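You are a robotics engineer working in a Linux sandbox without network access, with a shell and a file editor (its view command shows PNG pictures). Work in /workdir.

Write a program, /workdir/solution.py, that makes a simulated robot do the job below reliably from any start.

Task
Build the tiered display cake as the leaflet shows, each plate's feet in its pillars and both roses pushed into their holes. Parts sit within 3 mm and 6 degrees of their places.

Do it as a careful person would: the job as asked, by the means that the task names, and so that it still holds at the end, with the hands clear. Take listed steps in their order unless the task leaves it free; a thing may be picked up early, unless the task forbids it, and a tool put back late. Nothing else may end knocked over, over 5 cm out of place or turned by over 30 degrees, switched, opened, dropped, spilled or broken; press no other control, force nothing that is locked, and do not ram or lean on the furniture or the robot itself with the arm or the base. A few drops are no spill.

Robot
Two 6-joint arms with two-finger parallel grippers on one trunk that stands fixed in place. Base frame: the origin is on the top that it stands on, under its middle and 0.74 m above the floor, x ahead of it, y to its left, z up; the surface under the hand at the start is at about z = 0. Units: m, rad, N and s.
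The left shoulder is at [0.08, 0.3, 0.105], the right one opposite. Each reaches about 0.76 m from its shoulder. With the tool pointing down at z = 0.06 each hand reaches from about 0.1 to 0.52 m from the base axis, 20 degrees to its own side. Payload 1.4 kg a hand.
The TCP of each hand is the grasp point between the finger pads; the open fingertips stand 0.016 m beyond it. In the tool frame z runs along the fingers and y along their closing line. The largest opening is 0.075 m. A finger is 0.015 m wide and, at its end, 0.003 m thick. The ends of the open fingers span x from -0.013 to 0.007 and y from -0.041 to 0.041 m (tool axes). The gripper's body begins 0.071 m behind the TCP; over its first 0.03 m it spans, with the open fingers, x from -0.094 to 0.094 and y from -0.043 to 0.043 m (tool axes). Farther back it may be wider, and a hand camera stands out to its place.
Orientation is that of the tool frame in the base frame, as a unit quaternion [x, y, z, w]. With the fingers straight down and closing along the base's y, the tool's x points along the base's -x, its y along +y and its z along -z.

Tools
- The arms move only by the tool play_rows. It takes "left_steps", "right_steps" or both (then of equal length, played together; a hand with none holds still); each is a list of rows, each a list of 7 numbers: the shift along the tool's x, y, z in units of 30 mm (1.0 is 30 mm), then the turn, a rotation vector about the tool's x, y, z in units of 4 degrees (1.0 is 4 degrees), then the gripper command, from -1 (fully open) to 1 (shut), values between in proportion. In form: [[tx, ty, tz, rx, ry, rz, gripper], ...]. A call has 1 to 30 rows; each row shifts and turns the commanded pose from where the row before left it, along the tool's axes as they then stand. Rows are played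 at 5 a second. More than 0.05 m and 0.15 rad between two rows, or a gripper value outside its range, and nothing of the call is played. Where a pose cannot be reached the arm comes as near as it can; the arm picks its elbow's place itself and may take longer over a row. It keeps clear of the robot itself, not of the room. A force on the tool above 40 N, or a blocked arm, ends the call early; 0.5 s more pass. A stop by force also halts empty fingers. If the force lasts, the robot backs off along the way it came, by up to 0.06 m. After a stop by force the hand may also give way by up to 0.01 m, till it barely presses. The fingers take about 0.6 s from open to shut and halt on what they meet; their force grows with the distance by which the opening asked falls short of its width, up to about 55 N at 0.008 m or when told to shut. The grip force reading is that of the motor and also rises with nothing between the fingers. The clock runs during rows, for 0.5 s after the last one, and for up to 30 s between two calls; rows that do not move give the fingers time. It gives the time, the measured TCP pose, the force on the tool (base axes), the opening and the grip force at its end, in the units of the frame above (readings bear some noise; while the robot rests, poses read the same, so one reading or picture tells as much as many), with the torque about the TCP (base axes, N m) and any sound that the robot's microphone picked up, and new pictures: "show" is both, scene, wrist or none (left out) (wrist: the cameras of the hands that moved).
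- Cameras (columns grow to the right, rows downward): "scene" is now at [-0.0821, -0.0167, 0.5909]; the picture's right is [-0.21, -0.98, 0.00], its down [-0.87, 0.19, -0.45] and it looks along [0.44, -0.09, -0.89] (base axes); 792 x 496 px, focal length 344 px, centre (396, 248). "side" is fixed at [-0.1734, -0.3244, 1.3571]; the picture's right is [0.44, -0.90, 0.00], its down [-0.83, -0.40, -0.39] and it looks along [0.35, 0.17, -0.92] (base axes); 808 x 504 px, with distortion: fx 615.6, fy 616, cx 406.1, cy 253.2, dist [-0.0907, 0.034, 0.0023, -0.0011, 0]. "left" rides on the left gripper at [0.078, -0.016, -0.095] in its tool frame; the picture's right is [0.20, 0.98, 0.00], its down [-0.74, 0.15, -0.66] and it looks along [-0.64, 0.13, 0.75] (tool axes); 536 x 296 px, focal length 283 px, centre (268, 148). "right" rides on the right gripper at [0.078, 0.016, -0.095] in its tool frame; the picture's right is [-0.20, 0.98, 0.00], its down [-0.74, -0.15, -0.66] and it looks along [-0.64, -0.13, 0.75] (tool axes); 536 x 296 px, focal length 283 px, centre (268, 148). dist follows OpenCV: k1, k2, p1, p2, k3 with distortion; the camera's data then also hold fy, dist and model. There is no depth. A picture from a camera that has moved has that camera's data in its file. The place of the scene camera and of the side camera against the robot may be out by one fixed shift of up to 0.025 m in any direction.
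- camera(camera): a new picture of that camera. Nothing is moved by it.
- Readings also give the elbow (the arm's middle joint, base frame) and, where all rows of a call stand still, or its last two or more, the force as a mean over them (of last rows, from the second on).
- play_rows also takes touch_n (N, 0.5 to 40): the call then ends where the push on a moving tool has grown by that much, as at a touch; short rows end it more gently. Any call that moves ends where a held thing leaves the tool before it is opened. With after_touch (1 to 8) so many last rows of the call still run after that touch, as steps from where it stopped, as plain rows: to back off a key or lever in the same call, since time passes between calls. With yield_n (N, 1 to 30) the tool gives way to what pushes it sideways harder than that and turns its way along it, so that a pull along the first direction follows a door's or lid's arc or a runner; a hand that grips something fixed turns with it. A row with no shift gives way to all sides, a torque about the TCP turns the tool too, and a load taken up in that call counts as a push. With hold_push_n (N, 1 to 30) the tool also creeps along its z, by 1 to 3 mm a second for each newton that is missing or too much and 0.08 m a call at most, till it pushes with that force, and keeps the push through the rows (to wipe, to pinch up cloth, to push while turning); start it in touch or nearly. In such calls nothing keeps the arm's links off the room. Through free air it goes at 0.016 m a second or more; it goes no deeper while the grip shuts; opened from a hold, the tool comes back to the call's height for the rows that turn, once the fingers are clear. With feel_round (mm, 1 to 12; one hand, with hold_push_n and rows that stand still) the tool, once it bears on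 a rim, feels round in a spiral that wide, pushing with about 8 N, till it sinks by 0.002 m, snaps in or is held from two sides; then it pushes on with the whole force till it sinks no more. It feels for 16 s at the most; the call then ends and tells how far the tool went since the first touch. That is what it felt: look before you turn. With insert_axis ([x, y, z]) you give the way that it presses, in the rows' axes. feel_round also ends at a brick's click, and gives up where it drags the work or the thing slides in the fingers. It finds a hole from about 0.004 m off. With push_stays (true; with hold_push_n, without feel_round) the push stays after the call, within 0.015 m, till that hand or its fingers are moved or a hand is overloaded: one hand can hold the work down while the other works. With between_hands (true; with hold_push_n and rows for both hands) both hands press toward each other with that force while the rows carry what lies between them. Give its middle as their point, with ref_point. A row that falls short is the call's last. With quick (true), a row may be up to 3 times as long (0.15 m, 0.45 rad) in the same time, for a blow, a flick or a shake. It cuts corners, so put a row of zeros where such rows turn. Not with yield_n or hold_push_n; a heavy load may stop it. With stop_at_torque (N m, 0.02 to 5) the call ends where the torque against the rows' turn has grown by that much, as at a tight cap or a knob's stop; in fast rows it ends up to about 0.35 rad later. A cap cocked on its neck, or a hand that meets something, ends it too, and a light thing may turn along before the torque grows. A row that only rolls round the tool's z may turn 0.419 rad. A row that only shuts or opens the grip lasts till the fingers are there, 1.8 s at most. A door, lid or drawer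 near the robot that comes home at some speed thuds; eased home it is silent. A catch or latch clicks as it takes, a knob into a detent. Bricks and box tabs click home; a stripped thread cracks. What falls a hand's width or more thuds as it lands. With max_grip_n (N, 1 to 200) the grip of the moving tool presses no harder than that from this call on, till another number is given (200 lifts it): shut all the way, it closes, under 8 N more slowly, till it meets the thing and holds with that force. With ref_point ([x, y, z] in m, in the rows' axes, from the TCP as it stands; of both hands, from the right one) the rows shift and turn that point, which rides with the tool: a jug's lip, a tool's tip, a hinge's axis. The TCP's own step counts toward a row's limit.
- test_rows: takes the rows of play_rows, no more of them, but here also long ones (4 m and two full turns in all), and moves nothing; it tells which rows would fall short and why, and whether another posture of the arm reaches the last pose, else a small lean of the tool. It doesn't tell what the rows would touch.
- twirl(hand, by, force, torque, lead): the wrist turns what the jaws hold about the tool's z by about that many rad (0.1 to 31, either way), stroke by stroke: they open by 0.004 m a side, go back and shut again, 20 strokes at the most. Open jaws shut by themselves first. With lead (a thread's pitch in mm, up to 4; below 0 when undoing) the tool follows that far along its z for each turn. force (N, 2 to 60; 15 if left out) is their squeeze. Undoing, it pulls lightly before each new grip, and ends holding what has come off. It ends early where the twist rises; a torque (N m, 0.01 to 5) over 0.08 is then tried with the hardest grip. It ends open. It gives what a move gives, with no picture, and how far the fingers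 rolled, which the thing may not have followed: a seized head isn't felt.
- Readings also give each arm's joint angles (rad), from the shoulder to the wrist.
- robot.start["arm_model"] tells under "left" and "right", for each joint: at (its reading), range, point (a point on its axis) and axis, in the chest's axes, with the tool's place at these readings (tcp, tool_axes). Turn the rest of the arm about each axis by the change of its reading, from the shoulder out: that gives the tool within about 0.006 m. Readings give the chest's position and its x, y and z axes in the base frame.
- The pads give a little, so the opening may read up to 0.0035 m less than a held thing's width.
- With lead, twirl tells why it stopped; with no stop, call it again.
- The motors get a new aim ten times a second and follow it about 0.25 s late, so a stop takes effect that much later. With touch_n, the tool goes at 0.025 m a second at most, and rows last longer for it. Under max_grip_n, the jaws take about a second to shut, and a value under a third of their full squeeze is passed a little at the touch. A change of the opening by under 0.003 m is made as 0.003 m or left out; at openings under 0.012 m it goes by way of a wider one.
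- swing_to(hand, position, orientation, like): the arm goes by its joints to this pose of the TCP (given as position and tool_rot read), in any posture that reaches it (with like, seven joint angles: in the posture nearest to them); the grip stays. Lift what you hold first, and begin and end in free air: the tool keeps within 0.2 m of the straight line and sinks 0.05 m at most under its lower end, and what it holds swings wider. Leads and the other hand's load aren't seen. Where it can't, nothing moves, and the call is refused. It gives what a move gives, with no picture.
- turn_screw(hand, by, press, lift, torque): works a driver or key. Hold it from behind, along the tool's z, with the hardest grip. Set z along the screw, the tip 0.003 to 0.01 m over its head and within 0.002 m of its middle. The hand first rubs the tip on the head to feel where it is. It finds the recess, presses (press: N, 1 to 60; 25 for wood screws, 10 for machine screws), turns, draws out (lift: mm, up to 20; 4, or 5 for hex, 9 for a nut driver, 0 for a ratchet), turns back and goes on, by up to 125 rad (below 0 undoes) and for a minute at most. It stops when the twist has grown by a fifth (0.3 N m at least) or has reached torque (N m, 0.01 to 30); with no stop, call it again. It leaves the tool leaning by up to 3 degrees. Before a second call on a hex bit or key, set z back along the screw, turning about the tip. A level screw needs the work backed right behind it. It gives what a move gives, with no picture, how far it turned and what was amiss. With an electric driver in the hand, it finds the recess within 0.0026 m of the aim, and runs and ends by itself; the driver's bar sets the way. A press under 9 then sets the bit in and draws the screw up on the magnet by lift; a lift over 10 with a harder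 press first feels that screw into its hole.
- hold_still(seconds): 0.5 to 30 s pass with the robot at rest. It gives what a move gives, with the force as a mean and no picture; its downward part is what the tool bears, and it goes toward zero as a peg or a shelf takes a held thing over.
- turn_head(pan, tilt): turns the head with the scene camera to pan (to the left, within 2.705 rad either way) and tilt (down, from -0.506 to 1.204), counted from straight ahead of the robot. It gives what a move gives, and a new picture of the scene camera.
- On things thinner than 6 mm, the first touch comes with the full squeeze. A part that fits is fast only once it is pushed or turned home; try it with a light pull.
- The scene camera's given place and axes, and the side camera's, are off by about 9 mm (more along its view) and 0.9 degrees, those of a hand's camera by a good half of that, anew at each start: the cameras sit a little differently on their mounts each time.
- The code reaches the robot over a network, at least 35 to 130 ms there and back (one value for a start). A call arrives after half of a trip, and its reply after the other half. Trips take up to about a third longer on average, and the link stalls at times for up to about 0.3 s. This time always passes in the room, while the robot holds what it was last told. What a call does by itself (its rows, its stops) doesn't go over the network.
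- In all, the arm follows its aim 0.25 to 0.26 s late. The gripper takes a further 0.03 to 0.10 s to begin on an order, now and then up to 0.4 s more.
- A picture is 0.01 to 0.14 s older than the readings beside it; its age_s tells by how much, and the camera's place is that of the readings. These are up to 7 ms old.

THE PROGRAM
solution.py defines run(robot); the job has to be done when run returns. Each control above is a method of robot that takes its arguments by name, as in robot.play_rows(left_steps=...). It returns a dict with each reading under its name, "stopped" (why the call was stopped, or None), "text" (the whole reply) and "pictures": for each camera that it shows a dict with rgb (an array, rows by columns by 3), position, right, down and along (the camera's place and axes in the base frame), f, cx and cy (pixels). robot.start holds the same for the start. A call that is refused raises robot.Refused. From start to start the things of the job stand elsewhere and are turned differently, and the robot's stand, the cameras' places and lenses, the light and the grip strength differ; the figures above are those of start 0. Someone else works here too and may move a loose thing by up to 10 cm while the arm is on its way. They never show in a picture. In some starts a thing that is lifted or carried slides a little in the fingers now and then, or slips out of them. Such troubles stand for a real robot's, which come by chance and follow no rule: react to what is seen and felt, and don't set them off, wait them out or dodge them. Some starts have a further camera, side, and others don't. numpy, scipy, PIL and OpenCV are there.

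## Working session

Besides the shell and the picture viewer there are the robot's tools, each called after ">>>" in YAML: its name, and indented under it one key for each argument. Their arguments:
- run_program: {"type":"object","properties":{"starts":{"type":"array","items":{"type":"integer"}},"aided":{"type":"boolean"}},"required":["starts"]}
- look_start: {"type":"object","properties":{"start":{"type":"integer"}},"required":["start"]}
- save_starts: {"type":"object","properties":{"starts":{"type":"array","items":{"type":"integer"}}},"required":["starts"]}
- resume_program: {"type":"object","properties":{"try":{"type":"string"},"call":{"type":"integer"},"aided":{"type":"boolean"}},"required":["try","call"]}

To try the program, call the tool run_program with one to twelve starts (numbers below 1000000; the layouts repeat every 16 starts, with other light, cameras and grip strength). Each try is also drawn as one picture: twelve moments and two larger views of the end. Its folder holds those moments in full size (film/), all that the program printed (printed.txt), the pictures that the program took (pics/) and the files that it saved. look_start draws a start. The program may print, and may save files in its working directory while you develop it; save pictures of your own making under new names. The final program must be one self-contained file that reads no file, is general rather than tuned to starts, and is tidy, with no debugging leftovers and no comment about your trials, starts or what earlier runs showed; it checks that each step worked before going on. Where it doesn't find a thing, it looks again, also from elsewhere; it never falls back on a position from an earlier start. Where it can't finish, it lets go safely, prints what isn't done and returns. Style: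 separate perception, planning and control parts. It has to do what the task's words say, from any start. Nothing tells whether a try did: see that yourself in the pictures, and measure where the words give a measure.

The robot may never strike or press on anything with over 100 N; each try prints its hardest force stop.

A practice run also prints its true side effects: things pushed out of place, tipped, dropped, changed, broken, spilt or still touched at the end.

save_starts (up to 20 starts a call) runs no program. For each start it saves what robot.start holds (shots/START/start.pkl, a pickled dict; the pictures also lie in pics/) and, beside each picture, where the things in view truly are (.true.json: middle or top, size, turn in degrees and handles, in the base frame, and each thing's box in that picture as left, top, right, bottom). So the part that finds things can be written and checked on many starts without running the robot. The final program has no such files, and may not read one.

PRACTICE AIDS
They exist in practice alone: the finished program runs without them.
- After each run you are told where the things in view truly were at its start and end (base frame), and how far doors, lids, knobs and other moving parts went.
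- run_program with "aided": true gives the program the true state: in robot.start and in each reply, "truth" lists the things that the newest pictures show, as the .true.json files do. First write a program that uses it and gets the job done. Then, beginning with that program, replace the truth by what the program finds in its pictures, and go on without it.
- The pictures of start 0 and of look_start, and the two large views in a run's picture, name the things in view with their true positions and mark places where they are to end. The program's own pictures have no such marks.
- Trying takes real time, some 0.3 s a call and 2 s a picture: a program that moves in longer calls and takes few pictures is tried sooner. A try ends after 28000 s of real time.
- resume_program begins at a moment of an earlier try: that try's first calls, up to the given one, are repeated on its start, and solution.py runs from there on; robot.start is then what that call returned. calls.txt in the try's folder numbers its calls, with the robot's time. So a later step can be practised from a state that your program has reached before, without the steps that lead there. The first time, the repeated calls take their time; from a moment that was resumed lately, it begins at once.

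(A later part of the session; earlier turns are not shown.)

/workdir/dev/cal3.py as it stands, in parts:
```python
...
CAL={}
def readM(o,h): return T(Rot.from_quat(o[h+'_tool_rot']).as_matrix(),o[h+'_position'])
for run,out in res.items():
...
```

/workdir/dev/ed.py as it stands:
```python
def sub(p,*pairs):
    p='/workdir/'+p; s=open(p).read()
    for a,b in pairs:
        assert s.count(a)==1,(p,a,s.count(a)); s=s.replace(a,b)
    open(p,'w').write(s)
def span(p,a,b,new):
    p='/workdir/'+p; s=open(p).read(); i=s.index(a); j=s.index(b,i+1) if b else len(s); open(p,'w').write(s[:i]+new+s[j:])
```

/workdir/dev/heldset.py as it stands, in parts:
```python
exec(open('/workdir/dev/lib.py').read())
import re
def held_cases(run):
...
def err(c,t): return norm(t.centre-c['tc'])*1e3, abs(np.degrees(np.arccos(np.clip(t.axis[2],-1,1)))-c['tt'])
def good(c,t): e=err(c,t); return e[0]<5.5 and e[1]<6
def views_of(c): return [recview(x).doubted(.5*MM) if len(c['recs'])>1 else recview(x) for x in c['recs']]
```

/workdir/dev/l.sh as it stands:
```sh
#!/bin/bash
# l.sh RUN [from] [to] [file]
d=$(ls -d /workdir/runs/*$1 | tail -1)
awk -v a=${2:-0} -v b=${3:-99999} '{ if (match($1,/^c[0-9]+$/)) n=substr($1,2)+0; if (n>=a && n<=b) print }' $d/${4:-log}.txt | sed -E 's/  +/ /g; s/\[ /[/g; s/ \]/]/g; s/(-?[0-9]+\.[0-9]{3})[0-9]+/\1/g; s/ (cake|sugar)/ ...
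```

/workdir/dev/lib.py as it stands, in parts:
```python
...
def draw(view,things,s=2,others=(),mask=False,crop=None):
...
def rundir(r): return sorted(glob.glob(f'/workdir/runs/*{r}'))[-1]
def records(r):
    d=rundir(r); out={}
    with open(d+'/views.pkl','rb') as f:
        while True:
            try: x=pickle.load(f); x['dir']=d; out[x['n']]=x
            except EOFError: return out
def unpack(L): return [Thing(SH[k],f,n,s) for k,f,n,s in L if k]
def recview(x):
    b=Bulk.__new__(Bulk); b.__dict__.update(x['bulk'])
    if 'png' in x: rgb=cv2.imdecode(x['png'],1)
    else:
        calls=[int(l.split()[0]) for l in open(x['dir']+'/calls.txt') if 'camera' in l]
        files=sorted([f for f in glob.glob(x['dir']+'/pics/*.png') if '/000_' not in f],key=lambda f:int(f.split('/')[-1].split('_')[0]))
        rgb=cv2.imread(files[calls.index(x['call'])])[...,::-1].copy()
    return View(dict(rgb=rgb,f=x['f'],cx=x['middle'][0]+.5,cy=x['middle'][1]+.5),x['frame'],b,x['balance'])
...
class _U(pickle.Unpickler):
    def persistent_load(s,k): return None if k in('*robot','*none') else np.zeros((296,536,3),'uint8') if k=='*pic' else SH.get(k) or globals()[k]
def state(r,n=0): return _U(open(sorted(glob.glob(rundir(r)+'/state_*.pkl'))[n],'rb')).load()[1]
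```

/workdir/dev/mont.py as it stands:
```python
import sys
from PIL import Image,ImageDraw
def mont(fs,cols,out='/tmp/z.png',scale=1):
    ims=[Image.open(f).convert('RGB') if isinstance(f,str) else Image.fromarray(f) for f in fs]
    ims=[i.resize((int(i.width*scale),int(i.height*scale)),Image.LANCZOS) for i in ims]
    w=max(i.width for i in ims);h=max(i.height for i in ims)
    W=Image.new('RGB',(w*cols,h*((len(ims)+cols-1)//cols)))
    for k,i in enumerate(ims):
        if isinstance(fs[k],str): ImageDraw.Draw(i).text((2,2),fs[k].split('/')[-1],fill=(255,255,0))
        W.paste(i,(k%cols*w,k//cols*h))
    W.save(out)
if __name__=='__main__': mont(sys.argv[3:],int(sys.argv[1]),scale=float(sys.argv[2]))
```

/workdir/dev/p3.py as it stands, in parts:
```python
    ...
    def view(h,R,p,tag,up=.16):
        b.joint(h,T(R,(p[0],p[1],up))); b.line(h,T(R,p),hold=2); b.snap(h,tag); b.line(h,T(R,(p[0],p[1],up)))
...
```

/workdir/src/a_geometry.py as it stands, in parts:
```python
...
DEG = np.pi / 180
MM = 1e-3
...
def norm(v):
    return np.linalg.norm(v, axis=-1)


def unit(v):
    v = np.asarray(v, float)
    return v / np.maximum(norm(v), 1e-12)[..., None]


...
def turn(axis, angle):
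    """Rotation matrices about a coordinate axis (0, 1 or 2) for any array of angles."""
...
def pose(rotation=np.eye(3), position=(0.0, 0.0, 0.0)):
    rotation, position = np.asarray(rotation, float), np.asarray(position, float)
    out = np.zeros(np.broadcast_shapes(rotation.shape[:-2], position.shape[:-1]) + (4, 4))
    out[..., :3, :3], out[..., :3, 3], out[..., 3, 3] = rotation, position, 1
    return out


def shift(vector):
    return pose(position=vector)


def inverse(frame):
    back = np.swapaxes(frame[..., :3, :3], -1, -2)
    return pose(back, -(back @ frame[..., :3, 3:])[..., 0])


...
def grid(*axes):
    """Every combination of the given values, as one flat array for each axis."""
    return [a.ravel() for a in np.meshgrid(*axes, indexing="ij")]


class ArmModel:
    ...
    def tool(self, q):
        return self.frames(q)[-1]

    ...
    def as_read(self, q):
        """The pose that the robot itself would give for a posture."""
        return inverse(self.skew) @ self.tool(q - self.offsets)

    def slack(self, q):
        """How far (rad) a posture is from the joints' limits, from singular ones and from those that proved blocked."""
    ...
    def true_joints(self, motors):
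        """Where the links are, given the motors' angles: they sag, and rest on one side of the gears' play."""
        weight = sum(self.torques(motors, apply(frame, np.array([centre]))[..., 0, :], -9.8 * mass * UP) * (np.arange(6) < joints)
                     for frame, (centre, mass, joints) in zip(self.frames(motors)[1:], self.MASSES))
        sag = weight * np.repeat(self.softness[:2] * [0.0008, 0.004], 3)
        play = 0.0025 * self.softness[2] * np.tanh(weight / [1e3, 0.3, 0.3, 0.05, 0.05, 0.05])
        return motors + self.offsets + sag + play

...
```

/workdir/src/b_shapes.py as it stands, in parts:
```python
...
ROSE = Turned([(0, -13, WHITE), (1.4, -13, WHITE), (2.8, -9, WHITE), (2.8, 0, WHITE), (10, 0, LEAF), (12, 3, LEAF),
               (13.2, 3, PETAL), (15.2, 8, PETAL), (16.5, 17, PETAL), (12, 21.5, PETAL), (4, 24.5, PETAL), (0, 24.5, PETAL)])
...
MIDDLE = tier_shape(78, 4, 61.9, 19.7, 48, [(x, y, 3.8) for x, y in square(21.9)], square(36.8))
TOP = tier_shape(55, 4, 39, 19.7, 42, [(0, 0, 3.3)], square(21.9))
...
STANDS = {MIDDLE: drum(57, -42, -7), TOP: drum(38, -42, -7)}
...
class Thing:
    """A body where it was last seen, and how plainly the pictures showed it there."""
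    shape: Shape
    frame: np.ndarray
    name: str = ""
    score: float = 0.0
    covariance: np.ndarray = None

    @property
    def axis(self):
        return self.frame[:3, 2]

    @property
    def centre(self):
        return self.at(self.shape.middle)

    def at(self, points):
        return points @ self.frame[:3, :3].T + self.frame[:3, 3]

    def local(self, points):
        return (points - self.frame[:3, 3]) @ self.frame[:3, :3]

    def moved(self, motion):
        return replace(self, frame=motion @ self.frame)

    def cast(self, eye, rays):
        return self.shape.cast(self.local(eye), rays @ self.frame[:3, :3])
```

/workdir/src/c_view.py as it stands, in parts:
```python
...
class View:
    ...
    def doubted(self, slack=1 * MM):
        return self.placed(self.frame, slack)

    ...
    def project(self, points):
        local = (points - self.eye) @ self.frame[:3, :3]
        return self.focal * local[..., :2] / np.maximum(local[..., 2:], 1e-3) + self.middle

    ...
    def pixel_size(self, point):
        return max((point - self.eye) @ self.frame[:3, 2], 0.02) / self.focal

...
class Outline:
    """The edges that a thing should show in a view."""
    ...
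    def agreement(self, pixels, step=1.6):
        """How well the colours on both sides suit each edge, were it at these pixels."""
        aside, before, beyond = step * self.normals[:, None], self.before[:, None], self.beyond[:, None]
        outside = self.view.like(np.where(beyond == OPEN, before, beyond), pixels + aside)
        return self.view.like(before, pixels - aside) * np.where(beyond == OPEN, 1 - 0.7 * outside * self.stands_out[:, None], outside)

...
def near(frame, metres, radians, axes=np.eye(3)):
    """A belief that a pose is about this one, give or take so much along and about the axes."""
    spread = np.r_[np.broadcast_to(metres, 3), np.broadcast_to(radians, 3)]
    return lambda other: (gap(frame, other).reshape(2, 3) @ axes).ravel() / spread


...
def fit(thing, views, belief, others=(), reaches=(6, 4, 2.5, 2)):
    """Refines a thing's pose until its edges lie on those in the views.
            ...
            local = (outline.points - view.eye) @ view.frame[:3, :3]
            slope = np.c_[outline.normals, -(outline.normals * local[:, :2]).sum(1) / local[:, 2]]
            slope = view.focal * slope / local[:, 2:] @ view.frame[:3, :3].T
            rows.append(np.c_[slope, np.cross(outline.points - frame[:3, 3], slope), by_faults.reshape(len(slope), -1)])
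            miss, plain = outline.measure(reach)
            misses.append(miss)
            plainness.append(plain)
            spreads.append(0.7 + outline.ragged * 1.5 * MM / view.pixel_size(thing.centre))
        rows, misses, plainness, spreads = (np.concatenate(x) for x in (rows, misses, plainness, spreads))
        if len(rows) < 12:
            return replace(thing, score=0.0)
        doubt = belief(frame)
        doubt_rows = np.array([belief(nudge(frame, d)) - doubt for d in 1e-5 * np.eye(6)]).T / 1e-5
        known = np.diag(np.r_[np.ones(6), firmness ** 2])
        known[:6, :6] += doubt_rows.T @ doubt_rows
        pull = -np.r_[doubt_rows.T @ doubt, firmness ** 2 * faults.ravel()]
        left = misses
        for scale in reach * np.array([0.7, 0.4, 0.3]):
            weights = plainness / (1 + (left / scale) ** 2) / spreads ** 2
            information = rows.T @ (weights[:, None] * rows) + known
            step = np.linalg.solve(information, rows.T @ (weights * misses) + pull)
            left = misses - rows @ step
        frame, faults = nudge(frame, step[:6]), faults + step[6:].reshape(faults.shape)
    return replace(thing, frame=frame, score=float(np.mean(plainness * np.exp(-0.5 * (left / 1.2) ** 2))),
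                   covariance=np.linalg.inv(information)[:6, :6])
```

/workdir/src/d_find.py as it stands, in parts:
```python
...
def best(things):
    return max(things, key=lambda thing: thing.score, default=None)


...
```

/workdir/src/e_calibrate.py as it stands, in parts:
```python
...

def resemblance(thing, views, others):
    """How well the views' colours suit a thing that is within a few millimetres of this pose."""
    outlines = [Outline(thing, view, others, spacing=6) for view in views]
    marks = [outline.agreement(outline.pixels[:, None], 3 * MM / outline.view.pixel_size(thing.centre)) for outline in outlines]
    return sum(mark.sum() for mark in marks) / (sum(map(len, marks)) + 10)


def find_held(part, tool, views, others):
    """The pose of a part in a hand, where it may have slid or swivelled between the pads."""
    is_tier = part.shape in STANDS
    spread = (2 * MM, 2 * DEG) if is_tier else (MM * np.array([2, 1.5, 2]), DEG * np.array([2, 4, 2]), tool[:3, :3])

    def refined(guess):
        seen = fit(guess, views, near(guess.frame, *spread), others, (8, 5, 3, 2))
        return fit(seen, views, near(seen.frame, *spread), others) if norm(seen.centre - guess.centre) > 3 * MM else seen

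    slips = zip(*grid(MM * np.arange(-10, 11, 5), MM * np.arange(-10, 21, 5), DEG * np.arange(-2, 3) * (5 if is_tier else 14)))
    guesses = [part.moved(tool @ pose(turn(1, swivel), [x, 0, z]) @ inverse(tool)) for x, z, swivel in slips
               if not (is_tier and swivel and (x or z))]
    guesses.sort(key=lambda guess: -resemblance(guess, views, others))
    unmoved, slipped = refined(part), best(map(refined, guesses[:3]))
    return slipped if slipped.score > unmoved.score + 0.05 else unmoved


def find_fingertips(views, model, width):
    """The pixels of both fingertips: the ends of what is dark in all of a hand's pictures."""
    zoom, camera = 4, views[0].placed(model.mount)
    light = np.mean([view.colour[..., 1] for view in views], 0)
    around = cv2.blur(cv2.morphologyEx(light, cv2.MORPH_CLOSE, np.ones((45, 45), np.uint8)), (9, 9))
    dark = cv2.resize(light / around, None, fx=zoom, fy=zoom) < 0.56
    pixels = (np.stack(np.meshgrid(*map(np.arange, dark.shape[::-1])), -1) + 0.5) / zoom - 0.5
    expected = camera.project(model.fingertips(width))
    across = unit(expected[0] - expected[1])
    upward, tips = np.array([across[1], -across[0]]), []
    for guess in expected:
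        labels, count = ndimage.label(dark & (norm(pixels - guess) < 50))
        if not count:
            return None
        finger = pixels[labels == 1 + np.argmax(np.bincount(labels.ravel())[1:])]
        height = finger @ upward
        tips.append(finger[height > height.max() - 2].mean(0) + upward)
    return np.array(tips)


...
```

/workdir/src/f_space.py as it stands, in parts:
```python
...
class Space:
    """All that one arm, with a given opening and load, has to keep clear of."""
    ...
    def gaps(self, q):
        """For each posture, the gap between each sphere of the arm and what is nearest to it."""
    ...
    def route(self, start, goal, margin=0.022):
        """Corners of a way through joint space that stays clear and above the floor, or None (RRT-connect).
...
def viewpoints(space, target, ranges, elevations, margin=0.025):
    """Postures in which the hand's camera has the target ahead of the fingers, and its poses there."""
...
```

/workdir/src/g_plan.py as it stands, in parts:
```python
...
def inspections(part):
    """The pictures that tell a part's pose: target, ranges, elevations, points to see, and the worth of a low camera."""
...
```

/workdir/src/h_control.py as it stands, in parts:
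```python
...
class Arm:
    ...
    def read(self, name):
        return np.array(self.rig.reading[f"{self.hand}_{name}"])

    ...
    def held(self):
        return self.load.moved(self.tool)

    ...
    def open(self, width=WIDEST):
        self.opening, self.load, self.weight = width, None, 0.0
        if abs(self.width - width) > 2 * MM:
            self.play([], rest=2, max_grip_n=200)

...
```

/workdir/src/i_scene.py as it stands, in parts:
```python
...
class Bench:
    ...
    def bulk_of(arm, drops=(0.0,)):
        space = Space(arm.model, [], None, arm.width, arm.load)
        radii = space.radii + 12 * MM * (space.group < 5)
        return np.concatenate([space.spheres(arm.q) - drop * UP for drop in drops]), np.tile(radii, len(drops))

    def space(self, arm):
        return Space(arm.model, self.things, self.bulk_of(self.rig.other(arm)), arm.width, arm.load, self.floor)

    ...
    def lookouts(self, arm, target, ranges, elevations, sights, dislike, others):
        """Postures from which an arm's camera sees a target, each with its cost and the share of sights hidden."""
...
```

```bash
cd /workdir && W=175 dev/l.sh 024_start3 300 360 | grep -E " (held|pick|onward|hover|closing) "; W=175 dev/l.sh 024_start5 100 160 | grep -E " (held|pick|onward|hover|closing|located|gripped) ";  W=175 dev/l.sh 024_start5 235 250 | grep -E " (held|pick|onward|hover|closing|located|gripped) "; W=200 dev/l.sh 024_start3 305 324 trace
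```

```text
c300 hover < [.285 -.448 .063] tilt .3 az -2 s .76> .743 TRUE middle tier [.29, -.45, .063] tilt 0 yaw -90.0 #91
c305 closing [-.103 .200 -.968 .322 .102 -.116] 
c309 onward left 4.19 True [.554 -.832 .] [.395 .161 .139] 
c323 held < [.332 .136 .157] tilt 2.8 az 93 s .63> [-.208 15.520 -.695 -2.749 -.428 -.086] TRUE middle tier [.334, .136, .159] tilt 3 yaw .0 #92 #93
c323 onward left 4.19 True [.611 -.791 -.] [.392 .165 .139] 
c331 held < [.334 .120 .157] tilt .4 az 39 s .64> [.665 -.025 -.146 .039 -.306 -.126] TRUE middle tier [.336, .12, .158] tilt 1 yaw .0 #94 #95
c339 held < [.340 .120 .155] tilt 1.4 az 18 s .38> [6.191 -.777 -1.073 -.168 .993 -.005] TRUE middle tier [.336, .12, .158] tilt 1 yaw .0 #96 #97
c339 onward left 4.19 True [.611 -.791 -.] [.392 .165 .139] 
c347 held < [.326 .119 .159] tilt .9 az -148 s .63> [-6.178 -.093 .869 .126 -.680 .427] TRUE middle tier [.328, .119, .161] tilt 1 yaw .0 #98 #99
c347 onward left 4.17 True [.579 -.814 -.] [.427 .223 .136] 
c358 held < [.366 .180 .151] tilt .6 az 22 s .63> [-.751 -.961 -2.324 -.068 .402 -.017] TRUE middle tier [.369, .18, .155] tilt 0 yaw -29.0 #100 #101
c104 located <pink rose [.164 .286 .018] tilt .0 az -166 s .61> <pink rose [.168 .290 .019] tilt 179.1 az -121 s .59> TRUE pink rose [.169, .296, .019] tilt 180 yaw -147.0 #39
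c104 pick left 5.87 .049 [-.097 -.162 -.982] [-.173 -. .984 .001 . -.007] 
c109 hover <pink rose [.167 .290 .024] tilt 175.6 az -123 s .48> .463 TRUE pink rose [.169, .296, .019] tilt 180 yaw -147.0 #41
c114 closing [-.157 .275 .687 .005 .112 -.037] 
c115 gripped .033 
c117 held <pink rose [.171 .291 .065] tilt 176.0 az 56 s .35> [-.215 -3.156 5.228 4.165 -2.385 .030] TRUE pink rose [.174, .299, .055] tilt 176 yaw -148.0 #42
c117 onward right 5.96 True [-.260 .949 -.177] [.315 .092 .183] 
c126 held <pink rose [.317 .097 .186] tilt 83.1 az -62 s .31> [6.783 -8.907 4.716 -2.191 -.458 4.444] TRUE pink rose [.317, .099, .187] tilt 86 yaw -119.0 #43 #44 #45
c126 onward right 5.91 True [.183 .964 -.189] [.309 -.006 .176] 
c135 held <pink rose [.310 .007 .175] tilt 69.0 az -97 s .31> [-.452 -.616 1.259 -1.482 -.232 -1.250] TRUE pink rose [.309, .01, .177] tilt 76 yaw -8.0 #46 #47 #48
c140 held <pink rose [.313 .014 .169] tilt 71.7 az -92 s .18> [3.063 7.301 -5.104 2.818 1.038 4.163] TRUE pink rose [.309, .01, .177] tilt 76 yaw -8.0 #49 #50
c142 closing [-.494 -.208 -.214 .264 .097 -.222] 
c143 gripped .032 
c146 held <pink rose [.309 .007 .175] tilt 69.9 az -98 s .46> [-.689 -.288 .474 .911 -.423 -.823] TRUE pink rose [.309, .01, .176] tilt 76 yaw -8.0 #51
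c146 onward right .983 False [.150 .033 -.988] [.312 -.252 .083] 
c154 held <pink rose [.312 -.251 .103] tilt 4.9 az -108 s .51> [.799 .695 -.885 4.708 -1.881 .043] TRUE pink rose [.31, -.25, .104] tilt 7 yaw -62.0 #52 #53 #54
c240 closing [-.720 -.349 -.599 .099 -.019 .014] 
c241 gripped .019 
c243 held <tall pillar [.189 .11 .063] tilt 1.1 az 146 s .59> [-.366 .364 -3.638 -.461 -1.240 .005] TRUE tall pillar [.191, .112, .069] tilt 0 yaw -84.0 #74
c243 onward right .134 False [.065 .313 -.947] [.348 -.216 .118] 
c248 held <tall pillar [.348 -.214 .122] tilt 1.6 az 96 s .52> [.442 .965 5.383 -.919 .129 .001] TRUE tall pillar [.347, -.213, .123] tilt 2 yaw -14.0 #75 #76
c305 right settle [290.5 -522.7 45.5] lead [-. -1.4 .2 -.5 -.1 .1] q [-76. 34. 149. -75. 80. 72.] [-.1 . -.3 .1 .1 -.3] F [-.7 -.5 1.1] w .020
c306 right grip [290.7 -522.8 44.9] lead [-.2 -1.3 .8 -.6 -. .1] q [-76. 34. 149. -76. 80. 73.] [-.1 -.5 -.3 1.2 .1 -1.] F [-.7 -.1 .7] w .003
c307 right bear [291. -521.6 44.7] lead [-1.1 -.4 4.9 .1 -.6 .9] q [-76. 34. 149. -74. 80. 73.] [-.2 -.1 -.5 -1.2 1.2 1.7] F [.4 -.9 -3.3] w .003
c308 right glide [290.2 -518.9 70.] lead [-1.6 -1.9 5.1 -.2 -.8 .5] q [-76. 25. 150. -65. 80. 72.] [-.4 .2 -.5 -2.4 1.1 2.3] F [-.1 .4 -1.8] w .003
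c309 right settle [290.4 -523.5 70.9] lead [-1.3 -2.1 3.1 .2 -.5 .7] q [-76. 27. 149. -70. 80. 74.] [-.3 .4 -.8 -.9 1.1 1.5] F [-1.5 3. 1.3] w .003
c310 left travel [281.3 389.9 269.7] lead [-.8 .4 4.6 .1 -.8 .5] q [25. -30. 101. 64. -6. 6.] [.2 -.3 -.6 .1 .1 -.3] F [.7 -.7 -1.4] w .075
c314 right travel [407.9 126. 146.5] lead [.1 .1 16.1 1.8 -.9 .1] q [33. 42. 95. -42. 61. 85.] [-. -.9 -.4 -2.2 .2 2.] F [-1.9 -1.3 -1.4] w .003
c315 right settle [408.5 126.4 140.9] lead [-1.4 -1.2 13.4 1.5 -.9 .2] q [33. 43. 95. -43. 60. 85.] [-.1 -1.1 .3 -2.1 .3 1.6] F [.6 .2 -1.3] w .003
c316 right settle [406.5 125.5 137.4] lead [-.4 -2.9 18.7 1.9 -1.2 .] q [33. 43. 95. -42. 61. 85.] [-.3 -1.6 .3 -2.3 .4 1.8] F [-3.9 -2.2 -.9] w .003
c317 right settle [406.8 125.1 138.3] lead [1.1 -2.2 20.1 2.2 -1.4 .] q [33. 43. 96. -42. 60. 85.] [-.3 -1.3 -.2 -2.8 .4 2.1] F [2.2 .7 -1.7] w .003
c318 right settle [407. 125.7 141.] lead [1.2 -2.5 17.1 1.7 -1.2 .1] q [33. 43. 96. -43. 61. 85.] [-.3 -1.2 -.2 -1.9 .5 1.5] F [-.7 -.3 -.8] w .003
c319 right settle [407.1 125.6 139.5] lead [2. -2.4 19.3 2. -1.7 -.2] q [33. 43. 96. -43. 61. 85.] [-.4 -1.4 -.3 -2.1 .2 1.4] F [-.3 -.3 -1.6] w .003
c320 left travel [265.1 200.5 187.3] lead [-2.3 -1.6 1.3 -.4 -.2 -.3] q [8. -16. 116. 69. -52. 11.] [-.2 -.5 .2 .2 -.4 .] F [1.4 -.1 1.6] w .075
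c322 left travel [192.2 118.7 135.1] lead [.6 -1.3 1.5 -.5 -.5 -.1] q [-86. -20. 128. 65. 57. -70.] [-.2 -.2 . -.4 .5 -.] F [1.7 1.5 -.8] w .075
c324 left travel [281.1 388.2 270.8] lead [-.5 2. 3.5 .6 -1.1 .2] q [25. -30. 100. 65. -5. 5.] [.6 -.6 .1 -.6 -.2 .3] F [1.1 -.3 -1.4] w .075
```

```bash
cd /workdir && python3 - <<'E'
exec(open('dev/ed.py').read())
sub('src/b_shapes.py',('''    """A body where it was last seen, and how plainly the pictures showed it there."""''','''    """A body where it was last seen, how plainly the pictures showed it there, and by how many edge points."""'''),
('''    score: float = 0.0
    covariance: np.ndarray = None
''','''    score: float = 0.0
    edge_count: int = 0
    covariance: np.ndarray = None

    @property
    def support(self):
        """How much of the pictures this pose explains, beyond what chance would."""
        return (self.score - 0.15) * self.edge_count
'''))
sub('src/c_view.py',('''                   covariance=np.linalg.inv(information)[:6, :6])''','''                   edge_count=len(rows), covariance=np.linalg.inv(information)[:6, :6])'''))
span('src/e_calibrate.py','def resemblance','def find_fingertips','''def resemblance(thing, views, others):
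    """How much the views' colours speak for a thing that is within a few millimetres of this pose."""
    outlines = [Outline(thing, view, others, spacing=6) for view in views]
    return sum((outline.agreement(outline.pixels[:, None], 3 * MM / outline.view.pixel_size(thing.centre)) - 0.2).sum()
               for outline in outlines)


def find_held(part, tool, views, others):
    """The pose of a part in a hand, where it may have slid or swivelled between the pads."""
    is_tier = part.shape in STANDS
    spread = (2 * MM, 2 * DEG) if is_tier else (MM * np.array([2, 1.5, 2]), DEG * np.array([2, 4, 2]), tool[:3, :3])

    def refined(guess):
        return fit(guess, views, near(guess.frame, *spread), others, (8, 5, 3, 2))

    slips = zip(*grid(MM * np.arange(-10, 11, 5), MM * np.arange(-15, 26, 5), DEG * np.arange(-2, 3) * (5 if is_tier else 14)))
    guesses = [part.moved(tool @ pose(turn(1, swivel), [x, 0, z]) @ inverse(tool)) for x, z, swivel in slips
               if not (is_tier and swivel and (x or z))]
    guesses.sort(key=lambda guess: -resemblance(guess, views, others))
    unmoved, slipped = refined(part), refined(max(map(refined, guesses[:4]), key=lambda thing: thing.support))
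    return slipped if slipped.support > 1.2 * unmoved.support and slipped.score > unmoved.score else unmoved


''')
E
cat > /tmp/t3.py <<'E'
exec(open('/workdir/dev/heldset.py').read())
from multiprocessing import Pool
def job(run):
    rng=np.random.default_rng(0); out=[]; cnt=Counter()
    for c in held_cases(run):
        if len(c['recs'])<2 and c['seen'].shape not in STANDS: continue
        V=views_of(c); tests=[('real',c['prior'])] if not(good(c,c['prior']) and good(c,c['seen'])) or rng.random()<.3 else []
        if good(c,c['seen']) and rng.random()<.6:
            z=rng.uniform(4,18)*MM if rng.random()<.7 else 0; sw=rng.uniform(-1,1)*(10 if c['seen'].shape in STANDS else 30)*DEG*(z==0 or rng.random()<.3 and c['seen'].shape not in STANDS)
            tests.append(('sim z%.0f sw%.0f'%(z*1e3,sw/DEG),c['seen'].moved(c['tool']@inverse(pose(turn(1,sw),[0,0,z]))@inverse(c['tool']))))
        for tag,p in tests:
            t=time.time(); s=find_held(p,c['tool'],V,c['others']); ok=good(c,s); cnt[tag[:3],bool(ok)]+=1; cnt['t']+=time.time()-t
            if not ok: out.append('%s %s %s %s %s prior %.0f/%.0f -> %.0f/%.0f s %.2f n %d (rec %.2f)'%(run,c['call'],c['seen'].name,[x['n'] for x in c['recs']],tag,*err(c,p),*err(c,s),s.score,s.edge_count,c['seen'].score))
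    return '\n'.join(out+[str(cnt)])
with Pool(2) as P: print('\n'.join(P.map(job,sys.argv[1:])))
E
OMP_NUM_THREADS=1 OPENBLAS_NUM_THREADS=1 python3 /tmp/t3.py 024_start1 024_start3 024_start5 024_start7
```

```text
024_start1 c534 short pillar [140, 141] real prior 13/9 -> 11/9 s 0.52 n 172 (rec 0.49)
024_start1 c541 short pillar [142, 143] real prior 12/9 -> 10/8 s 0.65 n 188 (rec 0.70)
024_start1 c644 short pillar [166, 167] real prior 8/16 -> 10/10 s 0.52 n 188 (rec 0.49)
024_start1 c648 short pillar [168, 169] real prior 12/7 -> 12/6 s 0.47 n 187 (rec 0.47)
024_start1 c659 short pillar [172, 173] real prior 1/1 -> 13/19 s 0.80 n 70 (rec 0.84)
024_start1 c675 short pillar [176, 177] real prior 2/1 -> 13/18 s 0.85 n 69 (rec 0.83)
024_start1 c709 short pillar [184, 185] real prior 2/2 -> 11/16 s 0.86 n 69 (rec 0.84)
024_start1 c729 short pillar [190, 191] sim z0 sw-16 prior 10/19 -> 7/15 s 0.56 n 178 (rec 0.61)
024_start1 c737 short pillar [192, 193] sim z12 sw0 prior 11/1 -> 8/11 s 0.61 n 186 (rec 0.62)
Counter({'t': 82.70706677436829, ('sim', True): 24, ('rea', True): 15, ('rea', False): 7, ('sim', False): 2})
024_start3 c152 tall pillar [52, 53] sim z0 sw-28 prior 17/27 -> 22/57 s 0.25 n 248 (rec 0.62)
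Counter({'t': 55.67855191230774, ('sim', True): 20, ('rea', True): 14, ('sim', False): 1})
024_start5 c135 pink rose [46, 47, 48] real prior 3/6 -> 2/6 s 0.30 n 316 (rec 0.31)
024_start5 c140 pink rose [49, 50] real prior 2/7 -> 1/14 s 0.20 n 246 (rec 0.18)
024_start5 c209 tall pillar [66, 67] sim z0 sw-28 prior 14/27 -> 12/25 s 0.25 n 227 (rec 0.62)
024_start5 c385  [112] sim z12 sw-0 prior 13/0 -> 7/1 s 0.74 n 214 (rec 0.75)
024_start5 c594 short pillar [162, 163] real prior 16/25 -> 11/23 s 0.45 n 226 (rec 0.47)
024_start5 c600 short pillar [164, 165] real prior 11/21 -> 11/20 s 0.49 n 163 (rec 0.48)
024_start5 c606 short pillar [166, 167] real prior 16/21 -> 17/19 s 0.44 n 196 (rec 0.43)
024_start5 c612 short pillar [168, 169] real prior 17/20 -> 18/15 s 0.42 n 228 (rec 0.42)
024_start5 c618 short pillar [170, 171] real prior 18/25 -> 11/17 s 0.41 n 198 (rec 0.39)
024_start5 c660 short pillar [187, 188] real prior 19/9 -> 19/8 s 0.20 n 257 (rec 0.23)
024_start5 c666 short pillar [189, 190] real prior 19/10 -> 3/9 s 0.38 n 231 (rec 0.24)
024_start5 c736 short pillar [203, 204] real prior 3/1 -> 27/22 s 0.34 n 191 (rec 0.41)
024_start5 c744 short pillar [205, 206] real prior 11/21 -> 10/22 s 0.29 n 243 (rec 0.27)
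024_start5 c751 short pillar [207, 208] real prior 10/22 -> 18/22 s 0.31 n 239 (rec 0.28)
024_start5 c768 short pillar [210, 211] real prior 15/9 -> 12/4 s 0.25 n 197 (rec 0.24)
024_start5 c775 short pillar [212, 213] real prior 16/9 -> 11/3 s 0.23 n 204 (rec 0.21)
024_start5 c781 short pillar [214, 215] real prior 15/9 -> 9/2 s 0.24 n 207 (rec 0.21)
024_start5 c787 short pillar [216, 217] real prior 15/9 -> 4/9 s 0.26 n 187 (rec 0.20)
024_start5 c1004 red rose [266, 267] sim z15 sw0 prior 15/2 -> 4/11 s 0.32 n 223 (rec 0.50)
Counter({'t': 69.12760138511658, ('sim', True): 17, ('rea', False): 16, ('rea', True): 14, ('sim', False): 3})
024_start7 c115 pink rose [45, 46] sim z0 sw19 prior 5/19 -> 3/8 s 0.51 n 181 (rec 0.48)
024_start7 c314 tall pillar [96, 97] real prior 17/29 -> 10/19 s 0.55 n 196 (rec 0.41)
024_start7 c319 tall pillar [98, 99] real prior 16/31 -> 18/29 s 0.53 n 173 (rec 0.54)
024_start7 c324 tall pillar [100, 101] real prior 19/33 -> 12/21 s 0.52 n 189 (rec 0.40)
024_start7 c328 tall pillar [102, 103] real prior 18/34 -> 12/20 s 0.48 n 182 (rec 0.48)
Counter({'t': 27.165510177612305, ('rea', True): 7, ('rea', False): 4, ('sim', True): 3, ('sim', False): 1})
```

```bash
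cd /workdir && python3 - <<'E'
exec(open('dev/ed.py').read())
sub('src/c_view.py',('''        rows, misses, plainness, spreads = (np.concatenate(x) for x in (rows, misses, plainness, spreads))
''','''        ends = np.cumsum([len(miss) for miss in misses])
        rows, misses, plainness, spreads = (np.concatenate(x) for x in (rows, misses, plainness, spreads))
'''),('''    return replace(thing, frame=frame, score=float(np.mean(plainness * np.exp(-0.5 * (left / 1.2) ** 2))),
                   edge_count=len(rows), covariance=np.linalg.inv(information)[:6, :6])''',
'''    marks = plainness * np.exp(-0.5 * (left / 1.2) ** 2)
    worst_view = min((of_view.sum() + 5) / (len(of_view) + 10) for of_view in np.split(marks, ends))
    return replace(thing, frame=frame, score=float(min(marks.mean(), 2 * worst_view)), edge_count=len(rows),
                   covariance=np.linalg.inv(information)[:6, :6])'''))
span('src/e_calibrate.py','def resemblance','def find_fingertips','''def likely_slips(part, tool, views, others, swivels):
    """For each swivel of a part between the pads, the slide along them at which the views' colours suit it best."""
    slides = MM * np.c_[tuple(grid(range(-12, 13, 2), [-1.5, 0, 1.5], range(-16, 25, 2)))] @ tool[:3, :3].T
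    for swivel in swivels:
        turned, marks = part.moved(tool @ pose(turn(1, swivel)) @ inverse(tool)), -200 * norm(slides)
        for view in views:
            outline = Outline(turned, view, others, spacing=5)
            step = max(1.6, 1.2 * MM / view.pixel_size(part.centre))
            marks += (outline.agreement(view.project(outline.points[:, None] + slides), step) - 0.2).sum(0)
        yield replace(turned.moved(shift(slides[marks.argmax()])), score=marks.max())


def find_held(part, tool, views, others):
    """The pose of a part in a hand, where it may have slid or swivelled."""
    is_tier = part.shape in STANDS
    spread = (2 * MM, 2 * DEG) if is_tier else (MM * np.array([2, 1.5, 2]), DEG * np.array([2, 4, 2]), tool[:3, :3])

    def refined(guess):
        return fit(guess, views, near(guess.frame, *spread), others, (8, 5, 3, 2))

    guesses = sorted(likely_slips(part, tool, views, others, np.linspace(-1, 1, 11) * (15 if is_tier else 35) * DEG),
                     key=lambda guess: -guess.score)
    unmoved, slipped = refined(part), max(map(refined, guesses[:4]), key=lambda thing: thing.support)
    return slipped if slipped.support > 1.1 * unmoved.support + 5 and slipped.score > unmoved.score else unmoved


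''')
E
OMP_NUM_THREADS=1 OPENBLAS_NUM_THREADS=1 python3 /tmp/t3.py 024_start1 024_start3 024_start5 024_start7
```

```text
024_start1 c541 short pillar [142, 143] real prior 12/9 -> 10/8 s 0.65 n 188 (rec 0.70)
024_start1 c644 short pillar [166, 167] real prior 8/16 -> 10/10 s 0.52 n 188 (rec 0.49)
024_start1 c659 short pillar [172, 173] real prior 1/1 -> 15/19 s 0.81 n 74 (rec 0.84)
024_start1 c675 short pillar [176, 177] real prior 2/1 -> 15/18 s 0.82 n 74 (rec 0.83)
024_start1 c692 short pillar [180, 181] real prior 1/0 -> 14/20 s 0.81 n 74 (rec 0.84)
024_start1 c709 short pillar [184, 185] real prior 2/2 -> 11/16 s 0.82 n 64 (rec 0.84)
024_start1 c729 short pillar [190, 191] sim z0 sw-16 prior 10/19 -> 7/15 s 0.56 n 178 (rec 0.61)
024_start1 c737 short pillar [192, 193] sim z12 sw0 prior 11/1 -> 8/10 s 0.66 n 186 (rec 0.62)
Counter({('sim', True): 24, 't': 22.570289373397827, ('rea', True): 16, ('rea', False): 6, ('sim', False): 2})
Counter({'t': 21.259695291519165, ('sim', True): 21, ('rea', True): 14})
024_start5 c135 pink rose [46, 47, 48] real prior 3/6 -> 2/6 s 0.30 n 316 (rec 0.31)
024_start5 c140 pink rose [49, 50] real prior 2/7 -> 1/13 s 0.19 n 247 (rec 0.18)
024_start5 c385  [112] sim z12 sw-0 prior 13/0 -> 7/1 s 0.74 n 214 (rec 0.75)
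024_start5 c600 short pillar [164, 165] real prior 11/21 -> 13/20 s 0.29 n 183 (rec 0.48)
024_start5 c606 short pillar [166, 167] real prior 16/21 -> 17/19 s 0.41 n 196 (rec 0.43)
024_start5 c612 short pillar [168, 169] real prior 17/20 -> 18/15 s 0.42 n 228 (rec 0.42)
024_start5 c618 short pillar [170, 171] real prior 18/25 -> 18/25 s 0.36 n 193 (rec 0.39)
024_start5 c744 short pillar [205, 206] real prior 11/21 -> 10/22 s 0.29 n 243 (rec 0.27)
024_start5 c751 short pillar [207, 208] real prior 10/22 -> 26/15 s 0.34 n 236 (rec 0.28)
024_start5 c768 short pillar [210, 211] real prior 15/9 -> 12/4 s 0.25 n 197 (rec 0.24)
024_start5 c775 short pillar [212, 213] real prior 16/9 -> 14/3 s 0.20 n 210 (rec 0.21)
024_start5 c781 short pillar [214, 215] real prior 15/9 -> 14/4 s 0.20 n 217 (rec 0.21)
Counter({'t': 31.19318461418152, ('rea', True): 19, ('sim', True): 19, ('rea', False): 11, ('sim', False): 1})
024_start7 c115 pink rose [45, 46] sim z0 sw19 prior 5/19 -> 3/8 s 0.51 n 181 (rec 0.48)
024_start7 c314 tall pillar [96, 97] real prior 17/29 -> 13/23 s 0.51 n 183 (rec 0.41)
024_start7 c319 tall pillar [98, 99] real prior 16/31 -> 18/29 s 0.53 n 173 (rec 0.54)
024_start7 c324 tall pillar [100, 101] real prior 19/33 -> 12/20 s 0.48 n 212 (rec 0.40)
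024_start7 c328 tall pillar [102, 103] real prior 18/34 -> 20/33 s 0.41 n 173 (rec 0.48)
Counter({'t': 11.209600925445557, ('rea', True): 7, ('rea', False): 4, ('sim', True): 3, ('sim', False): 1})
```

```bash
cd /workdir && python3 - <<'E'
exec(open('/workdir/dev/lib.py').read())
ims=[]
for run,ns in (('024_start1',[142,143,166,167,190,191]),('024_start5',[164,165,166,167,210,211,46,47,48,49]),('024_start7',[96,97,98,99])):
    R=records(run)
    for k in ns:
        x=R[k]; im=draw(recview(x),unpack(x['things']),2,unpack(x['others']),False,150); cv2.putText(im,f"{run[-1]}:{k} {x['cam']}",(3,14),0,.5,(255,255,0)); ims.append(im)
mont(ims,4)
E
```

```text
(no output)
```

View /tmp/z.png

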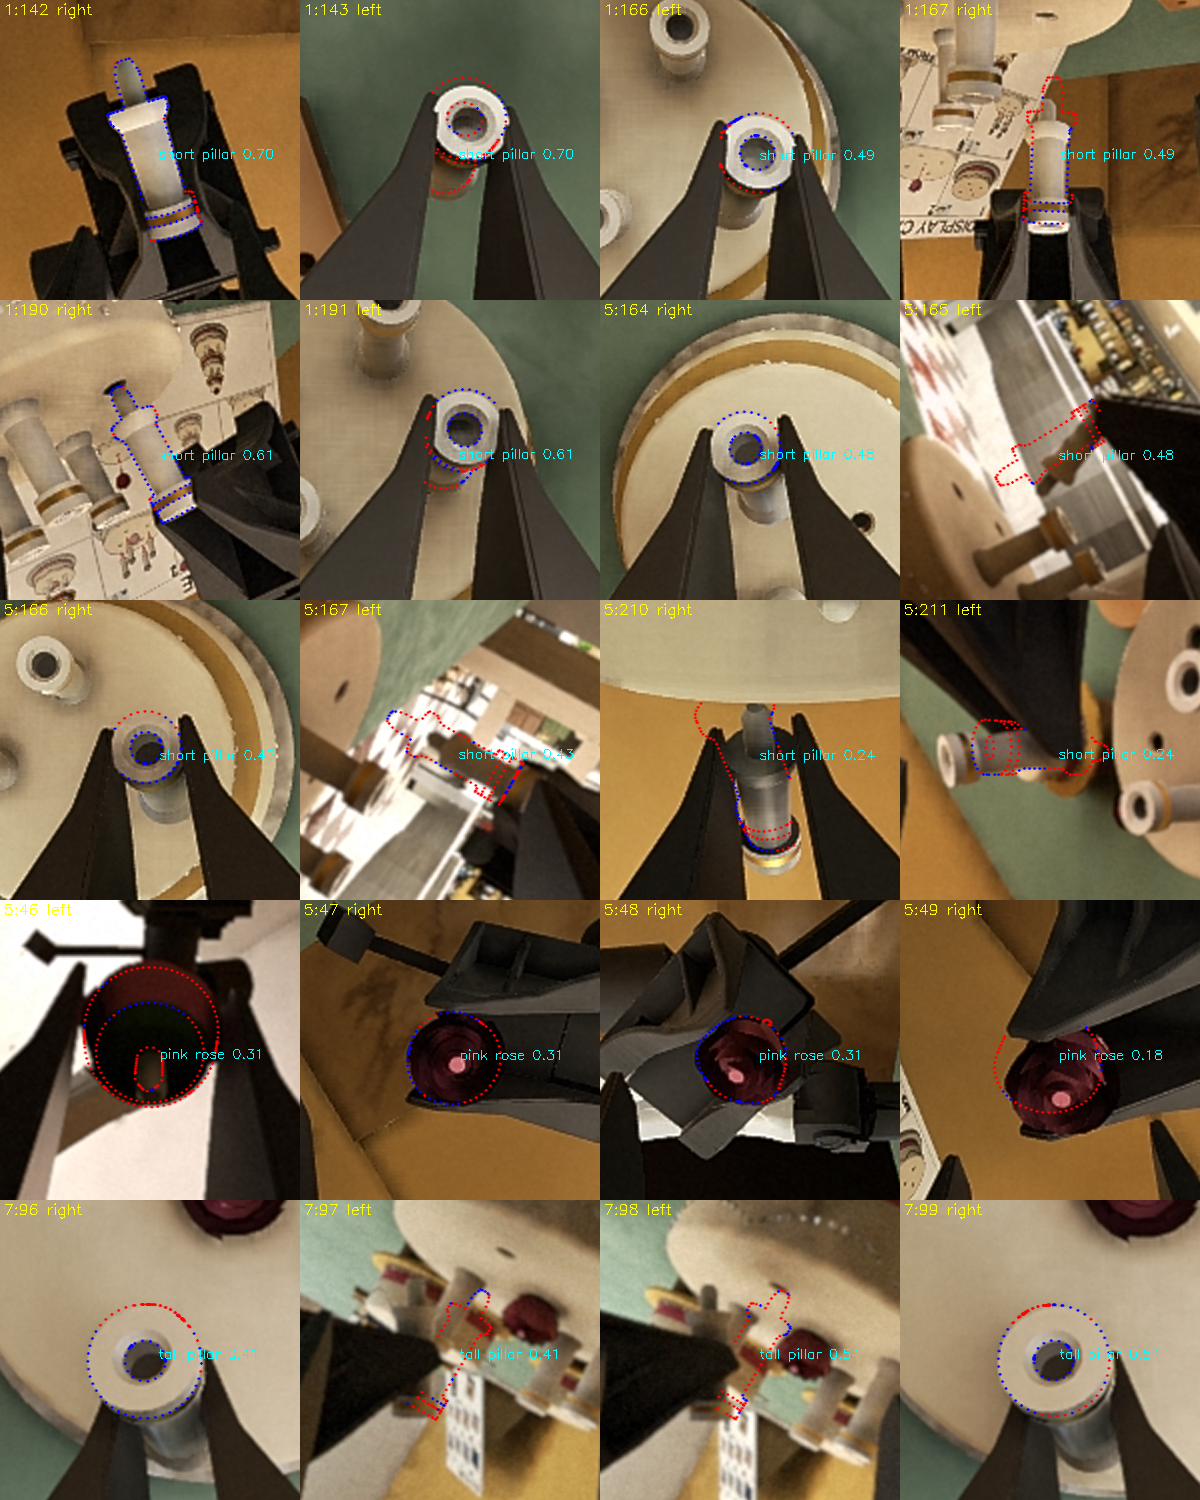

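```bash
cd /workdir && cat > /tmp/t4.py <<'E'
exec(open('/workdir/dev/heldset.py').read())
import matplotlib; matplotlib.use('Agg'); import matplotlib.pyplot as plt
E
python3 -c "import matplotlib" 2>&1 | tail -1; cat > /tmp/t4.py <<'E'
exec(open('/workdir/dev/heldset.py').read())
from collections import defaultdict
T=defaultdict(list)
for run in sys.argv[1:]:
    for c in held_cases(run):
        if not good(c,c['seen']): continue
        for x,v in zip(c['recs'],views_of(c)):
            s=fit(c['seen'],[v.doubted(1*MM)],near(c['seen'].frame,.3*MM,.3*DEG),c['others'],(4,2)); o=unit(v.eye-s.centre)
            kind='rose' if s.shape is ROSE else 'mid' if s.shape is MIDDLE else 'top' if s.shape is TOP else 'pil'
            T[kind,'own' if x['cam']==c['hand'] else 'scene' if x['cam']=='scene' else 'az%4d'%(round(np.degrees(np.arctan2(o[1],o[0]))/45)*45%360)].append('%d@%d'%(s.score*100,np.degrees(np.arcsin(o[2]))))
for k in sorted(T): print(k,' '.join(sorted(T[k],key=lambda s:int(s.split('@')[0]))[:22]),len(T[k]))
E
python3 /tmp/t4.py 024_start1 024_start3 024_start5 024_start7
```

```text
ModuleNotFoundError: No module named 'matplotlib'
('mid', 'az  90') 32@-2 40@-2 2
('mid', 'az 135') 6@-4 49@0 63@19 63@17 65@18 67@18 6
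('mid', 'az 180') 59@-13 61@-9 61@-8 61@-7 61@18 62@-8 64@-14 64@-3 64@18 71@17 74@18 75@21 79@16 82@28 14
('mid', 'az 225') 57@-7 64@-2 65@-2 71@32 72@27 77@39 6
('mid', 'own') 44@0 52@3 58@1 60@0 4
('mid', 'scene') 74@42 75@46 75@46 3
('pil', 'az  45') 24@7 29@12 30@7 30@12 45@11 45@6 45@10 7
('pil', 'az  90') 43@5 48@30 48@34 49@5 51@33 54@5 57@6 57@5 57@-12 59@30 61@10 65@10 65@10 78@10 14
('pil', 'az 135') 47@10 49@7 53@33 53@10 57@12 58@10 60@22 60@4 60@22 63@31 64@29 66@17 67@20 68@11 71@6 72@16 72@17 17
('pil', 'az 180') 55@23 59@6 60@21 63@11 70@17 71@6 74@22 76@22 77@5 78@11 78@11 79@5 86@17 13
('pil', 'az 225') 46@22 50@20 53@33 54@16 58@26 60@31 65@16 69@20 70@20 72@11 72@5 72@38 73@12 75@12 77@-19 77@-19 78@6 79@11 81@6 19
('pil', 'az 270') 64@0 64@0 64@0 69@0 69@-4 81@12 83@6 7
('pil', 'az 315') 74@31 1
('pil', 'own') 0@-35 0@-35 10@-24 15@-37 20@-22 21@2 24@18 25@-23 25@-21 30@-46 32@3 34@-2 38@-38 40@5 40@7 41@5 41@4 41@-10 42@-13 43@-47 43@1 43@-17 114
('pil', 'scene') 56@45 77@43 83@51 85@52 4
('rose', 'az  45') 41@4 42@-4 2
('rose', 'az  90') 58@2 58@-2 68@-2 3
('rose', 'az 135') 47@2 52@1 52@-1 55@2 57@-2 63@6 6
('rose', 'az 180') 55@3 55@3 58@8 59@1 60@-2 60@2 61@1 61@1 68@7 9
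('rose', 'az 225') 49@9 61@2 61@13 3
('rose', 'az 270') 48@0 1
('rose', 'az 315') 35@-2 1
('rose', 'own') 24@-24 39@15 40@35 42@48 47@-4 48@-5 49@15 50@14 50@33 51@23 51@13 51@16 51@60 53@25 54@17 55@47 55@16 57@16 58@26 60@15 60@45 21
('top', 'az  45') 32@-7 33@-7 34@-15 35@-14 38@-15 40@-8 41@-14 7
('top', 'az  90') 34@-9 1
('top', 'az 135') 43@0 67@19 67@19 70@18 72@18 5
('top', 'az 180') 59@-13 61@-7 69@30 3
('top', 'own') 27@1 1
```

```bash
cd /workdir && cat > dev/rigat.py <<'E'
def put(bench,x,held=None,hand=None):
    """Puts the bench's arms where a record has them."""
    for arm,q,w in zip(bench.rig.arms,x['q'],x['widths']):
        m=q.copy()
        for _ in range(4): m+=q-arm.model.true_joints(m-arm.model.offsets)
        p=arm.model.as_read(m); r=bench.rig.reading
        r[arm.hand+'_position']=p[:3,3]; r[arm.hand+'_tool_rot']=Rotation.from_matrix(p[:3,:3]).as_quat(); r[arm.hand+'_width']=w; arm.command=p
    if held: a=bench.rig.arm(hand); a.load=held.moved(inverse(a.tool)); bench.tiers.pop(held.shape,None)
def state_before(r,call): 
    f=[f for f in sorted(glob.glob(rundir(r)+'/state_*.pkl')) if int(f[-8:-4])<=call][-1]
    return _U(open(f,'rb')).load()[1]
E
cat > /tmp/t5.py <<'E'
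exec(open('/workdir/dev/lib.py').read()); exec(open('/workdir/dev/rigat.py').read())
for run,n in (('024_start5',112),('024_start1',172)):
    x=records(run)[n]; b=state_before(run,x['call']); held=unpack(x['things'])[0]; put(b,x,held,'left'); R=b.rig.right
    print(run,np.degrees(x['q']))
    for target,ranges,el,sights,low in inspections(held):
        for places in ((ranges,el),((0.2, 0.26, 0.33, 0.4), (8, 20, 35, 50, 65))):
            ch=sorted(b.lookouts(R,target,*places,sights,lambda o:0,b.things),key=lambda c:c[0]); print(len(ch))
            if ch:
                q=ch[0][2]; sp=b.space(R); t=time.time(); print(np.degrees(q),sp.gaps(q).min(),sp.gaps(R.q).min(),R.model.slack(q),sp.route(R.q,q),time.time()-t)
E
python3 /tmp/t5.py
```

```text
024_start5 [[-65.916  26.956 123.07  -64.99   33.897 -90.996]
 [-24.312 -30.047 101.212  64.006   4.988  -4.908]]
0
0
0
0
024_start1 [[-82.114  35.852  57.861  76.466  56.283 102.814]
 [-23.628 -29.713 101.272  63.434   4.543  -5.063]]
0
0
```

```bash
cd /workdir && cat > /tmp/t5.py <<'E'
exec(open('/workdir/dev/lib.py').read()); exec(open('/workdir/dev/rigat.py').read())
for run,n in (('024_start5',112),('024_start1',172),('024_start1',188)):
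    x=records(run)[n]; b=state_before(run,x['call']); held=unpack(x['things'])[0]; put(b,x,held,'left'); R=b.rig.right; L=b.rig.left
    target,ranges,el,sights,low=inspections(held)[0]
    for other in (None,b.bulk_of(L,(0,.035))):
        sp=Space(R.model,b.things,other,floor=b.floor)
        q,c=viewpoints(sp,target,(0.2, 0.26, 0.33, 0.4), (8, 20, 35, 50, 65)); o=unit(c[:,:3,3]-target); print(run,len(q),sorted(Counter(zip(np.degrees(np.arctan2(o[:,1],o[:,0])).round().astype(int).tolist(),np.degrees(np.arcsin(o[:,2])).round().astype(int).tolist())).items()))
E
python3 /tmp/t5.py
```

```text
024_start5 58 [((-160, 8), 1), ((-160, 20), 5), ((-160, 35), 3), ((-160, 50), 3), ((-160, 65), 2), ((-140, 8), 1), ((-140, 20), 1), ((-140, 35), 2), ((-140, 50), 2), ((-140, 65), 2), ((-120, 8), 1), ((-120, 20), 1), ((-120, 35), 1), ((-120, 50), 2), ((120, 65), 1), ((140, 8), 1), ((140, 20), 1), ((140, 35), 1), ((140, 50), 2), ((140, 65), 1), ((160, 8), 1), ((160, 20), 2), ((160, 35), 2), ((160, 50), 2), ((160, 65), 1), ((180, 8), 3), ((180, 20), 5), ((180, 35), 3), ((180, 50), 3), ((180, 65), 2)]
024_start5 0 []
024_start1 51 [((-160, 8), 1), ((-160, 20), 2), ((-160, 35), 2), ((-160, 50), 2), ((-160, 65), 2), ((-140, 8), 1), ((-140, 20), 3), ((-140, 35), 3), ((-140, 50), 4), ((-140, 65), 4), ((-120, 20), 1), ((-120, 35), 2), ((-120, 50), 2), ((-120, 65), 3), ((-100, 50), 1), ((-100, 65), 1), ((140, 65), 1), ((160, 8), 1), ((160, 20), 1), ((160, 35), 3), ((160, 50), 2), ((160, 65), 1), ((180, 8), 1), ((180, 20), 3), ((180, 35), 1), ((180, 50), 2), ((180, 65), 1)]
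024_start1 0 []
024_start1 61 [((-160, 8), 3), ((-160, 20), 4), ((-160, 35), 3), ((-160, 50), 3), ((-160, 65), 3), ((-140, 8), 2), ((-140, 20), 5), ((-140, 35), 5), ((-140, 50), 3), ((-140, 65), 2), ((-120, 20), 2), ((-120, 35), 2), ((-120, 50), 2), ((-120, 65), 1), ((-100, 8), 1), ((-100, 20), 1), ((-100, 35), 2), ((-100, 50), 1), ((160, 8), 2), ((160, 20), 2), ((160, 35), 1), ((160, 50), 1), ((180, 8), 2), ((180, 20), 2), ((180, 35), 2), ((180, 50), 3), ((180, 65), 1)]
024_start1 48 [((-160, 8), 3), ((-160, 20), 4), ((-160, 35), 2), ((-160, 50), 3), ((-160, 65), 3), ((-140, 8), 2), ((-140, 20), 5), ((-140, 35), 5), ((-140, 50), 3), ((-140, 65), 1), ((-120, 20), 2), ((-120, 35), 1), ((-120, 50), 1), ((-100, 8), 1), ((-100, 20), 1), ((160, 8), 2), ((160, 20), 2), ((160, 35), 1), ((180, 8), 2), ((180, 20), 2), ((180, 35), 1), ((180, 50), 1)]
```

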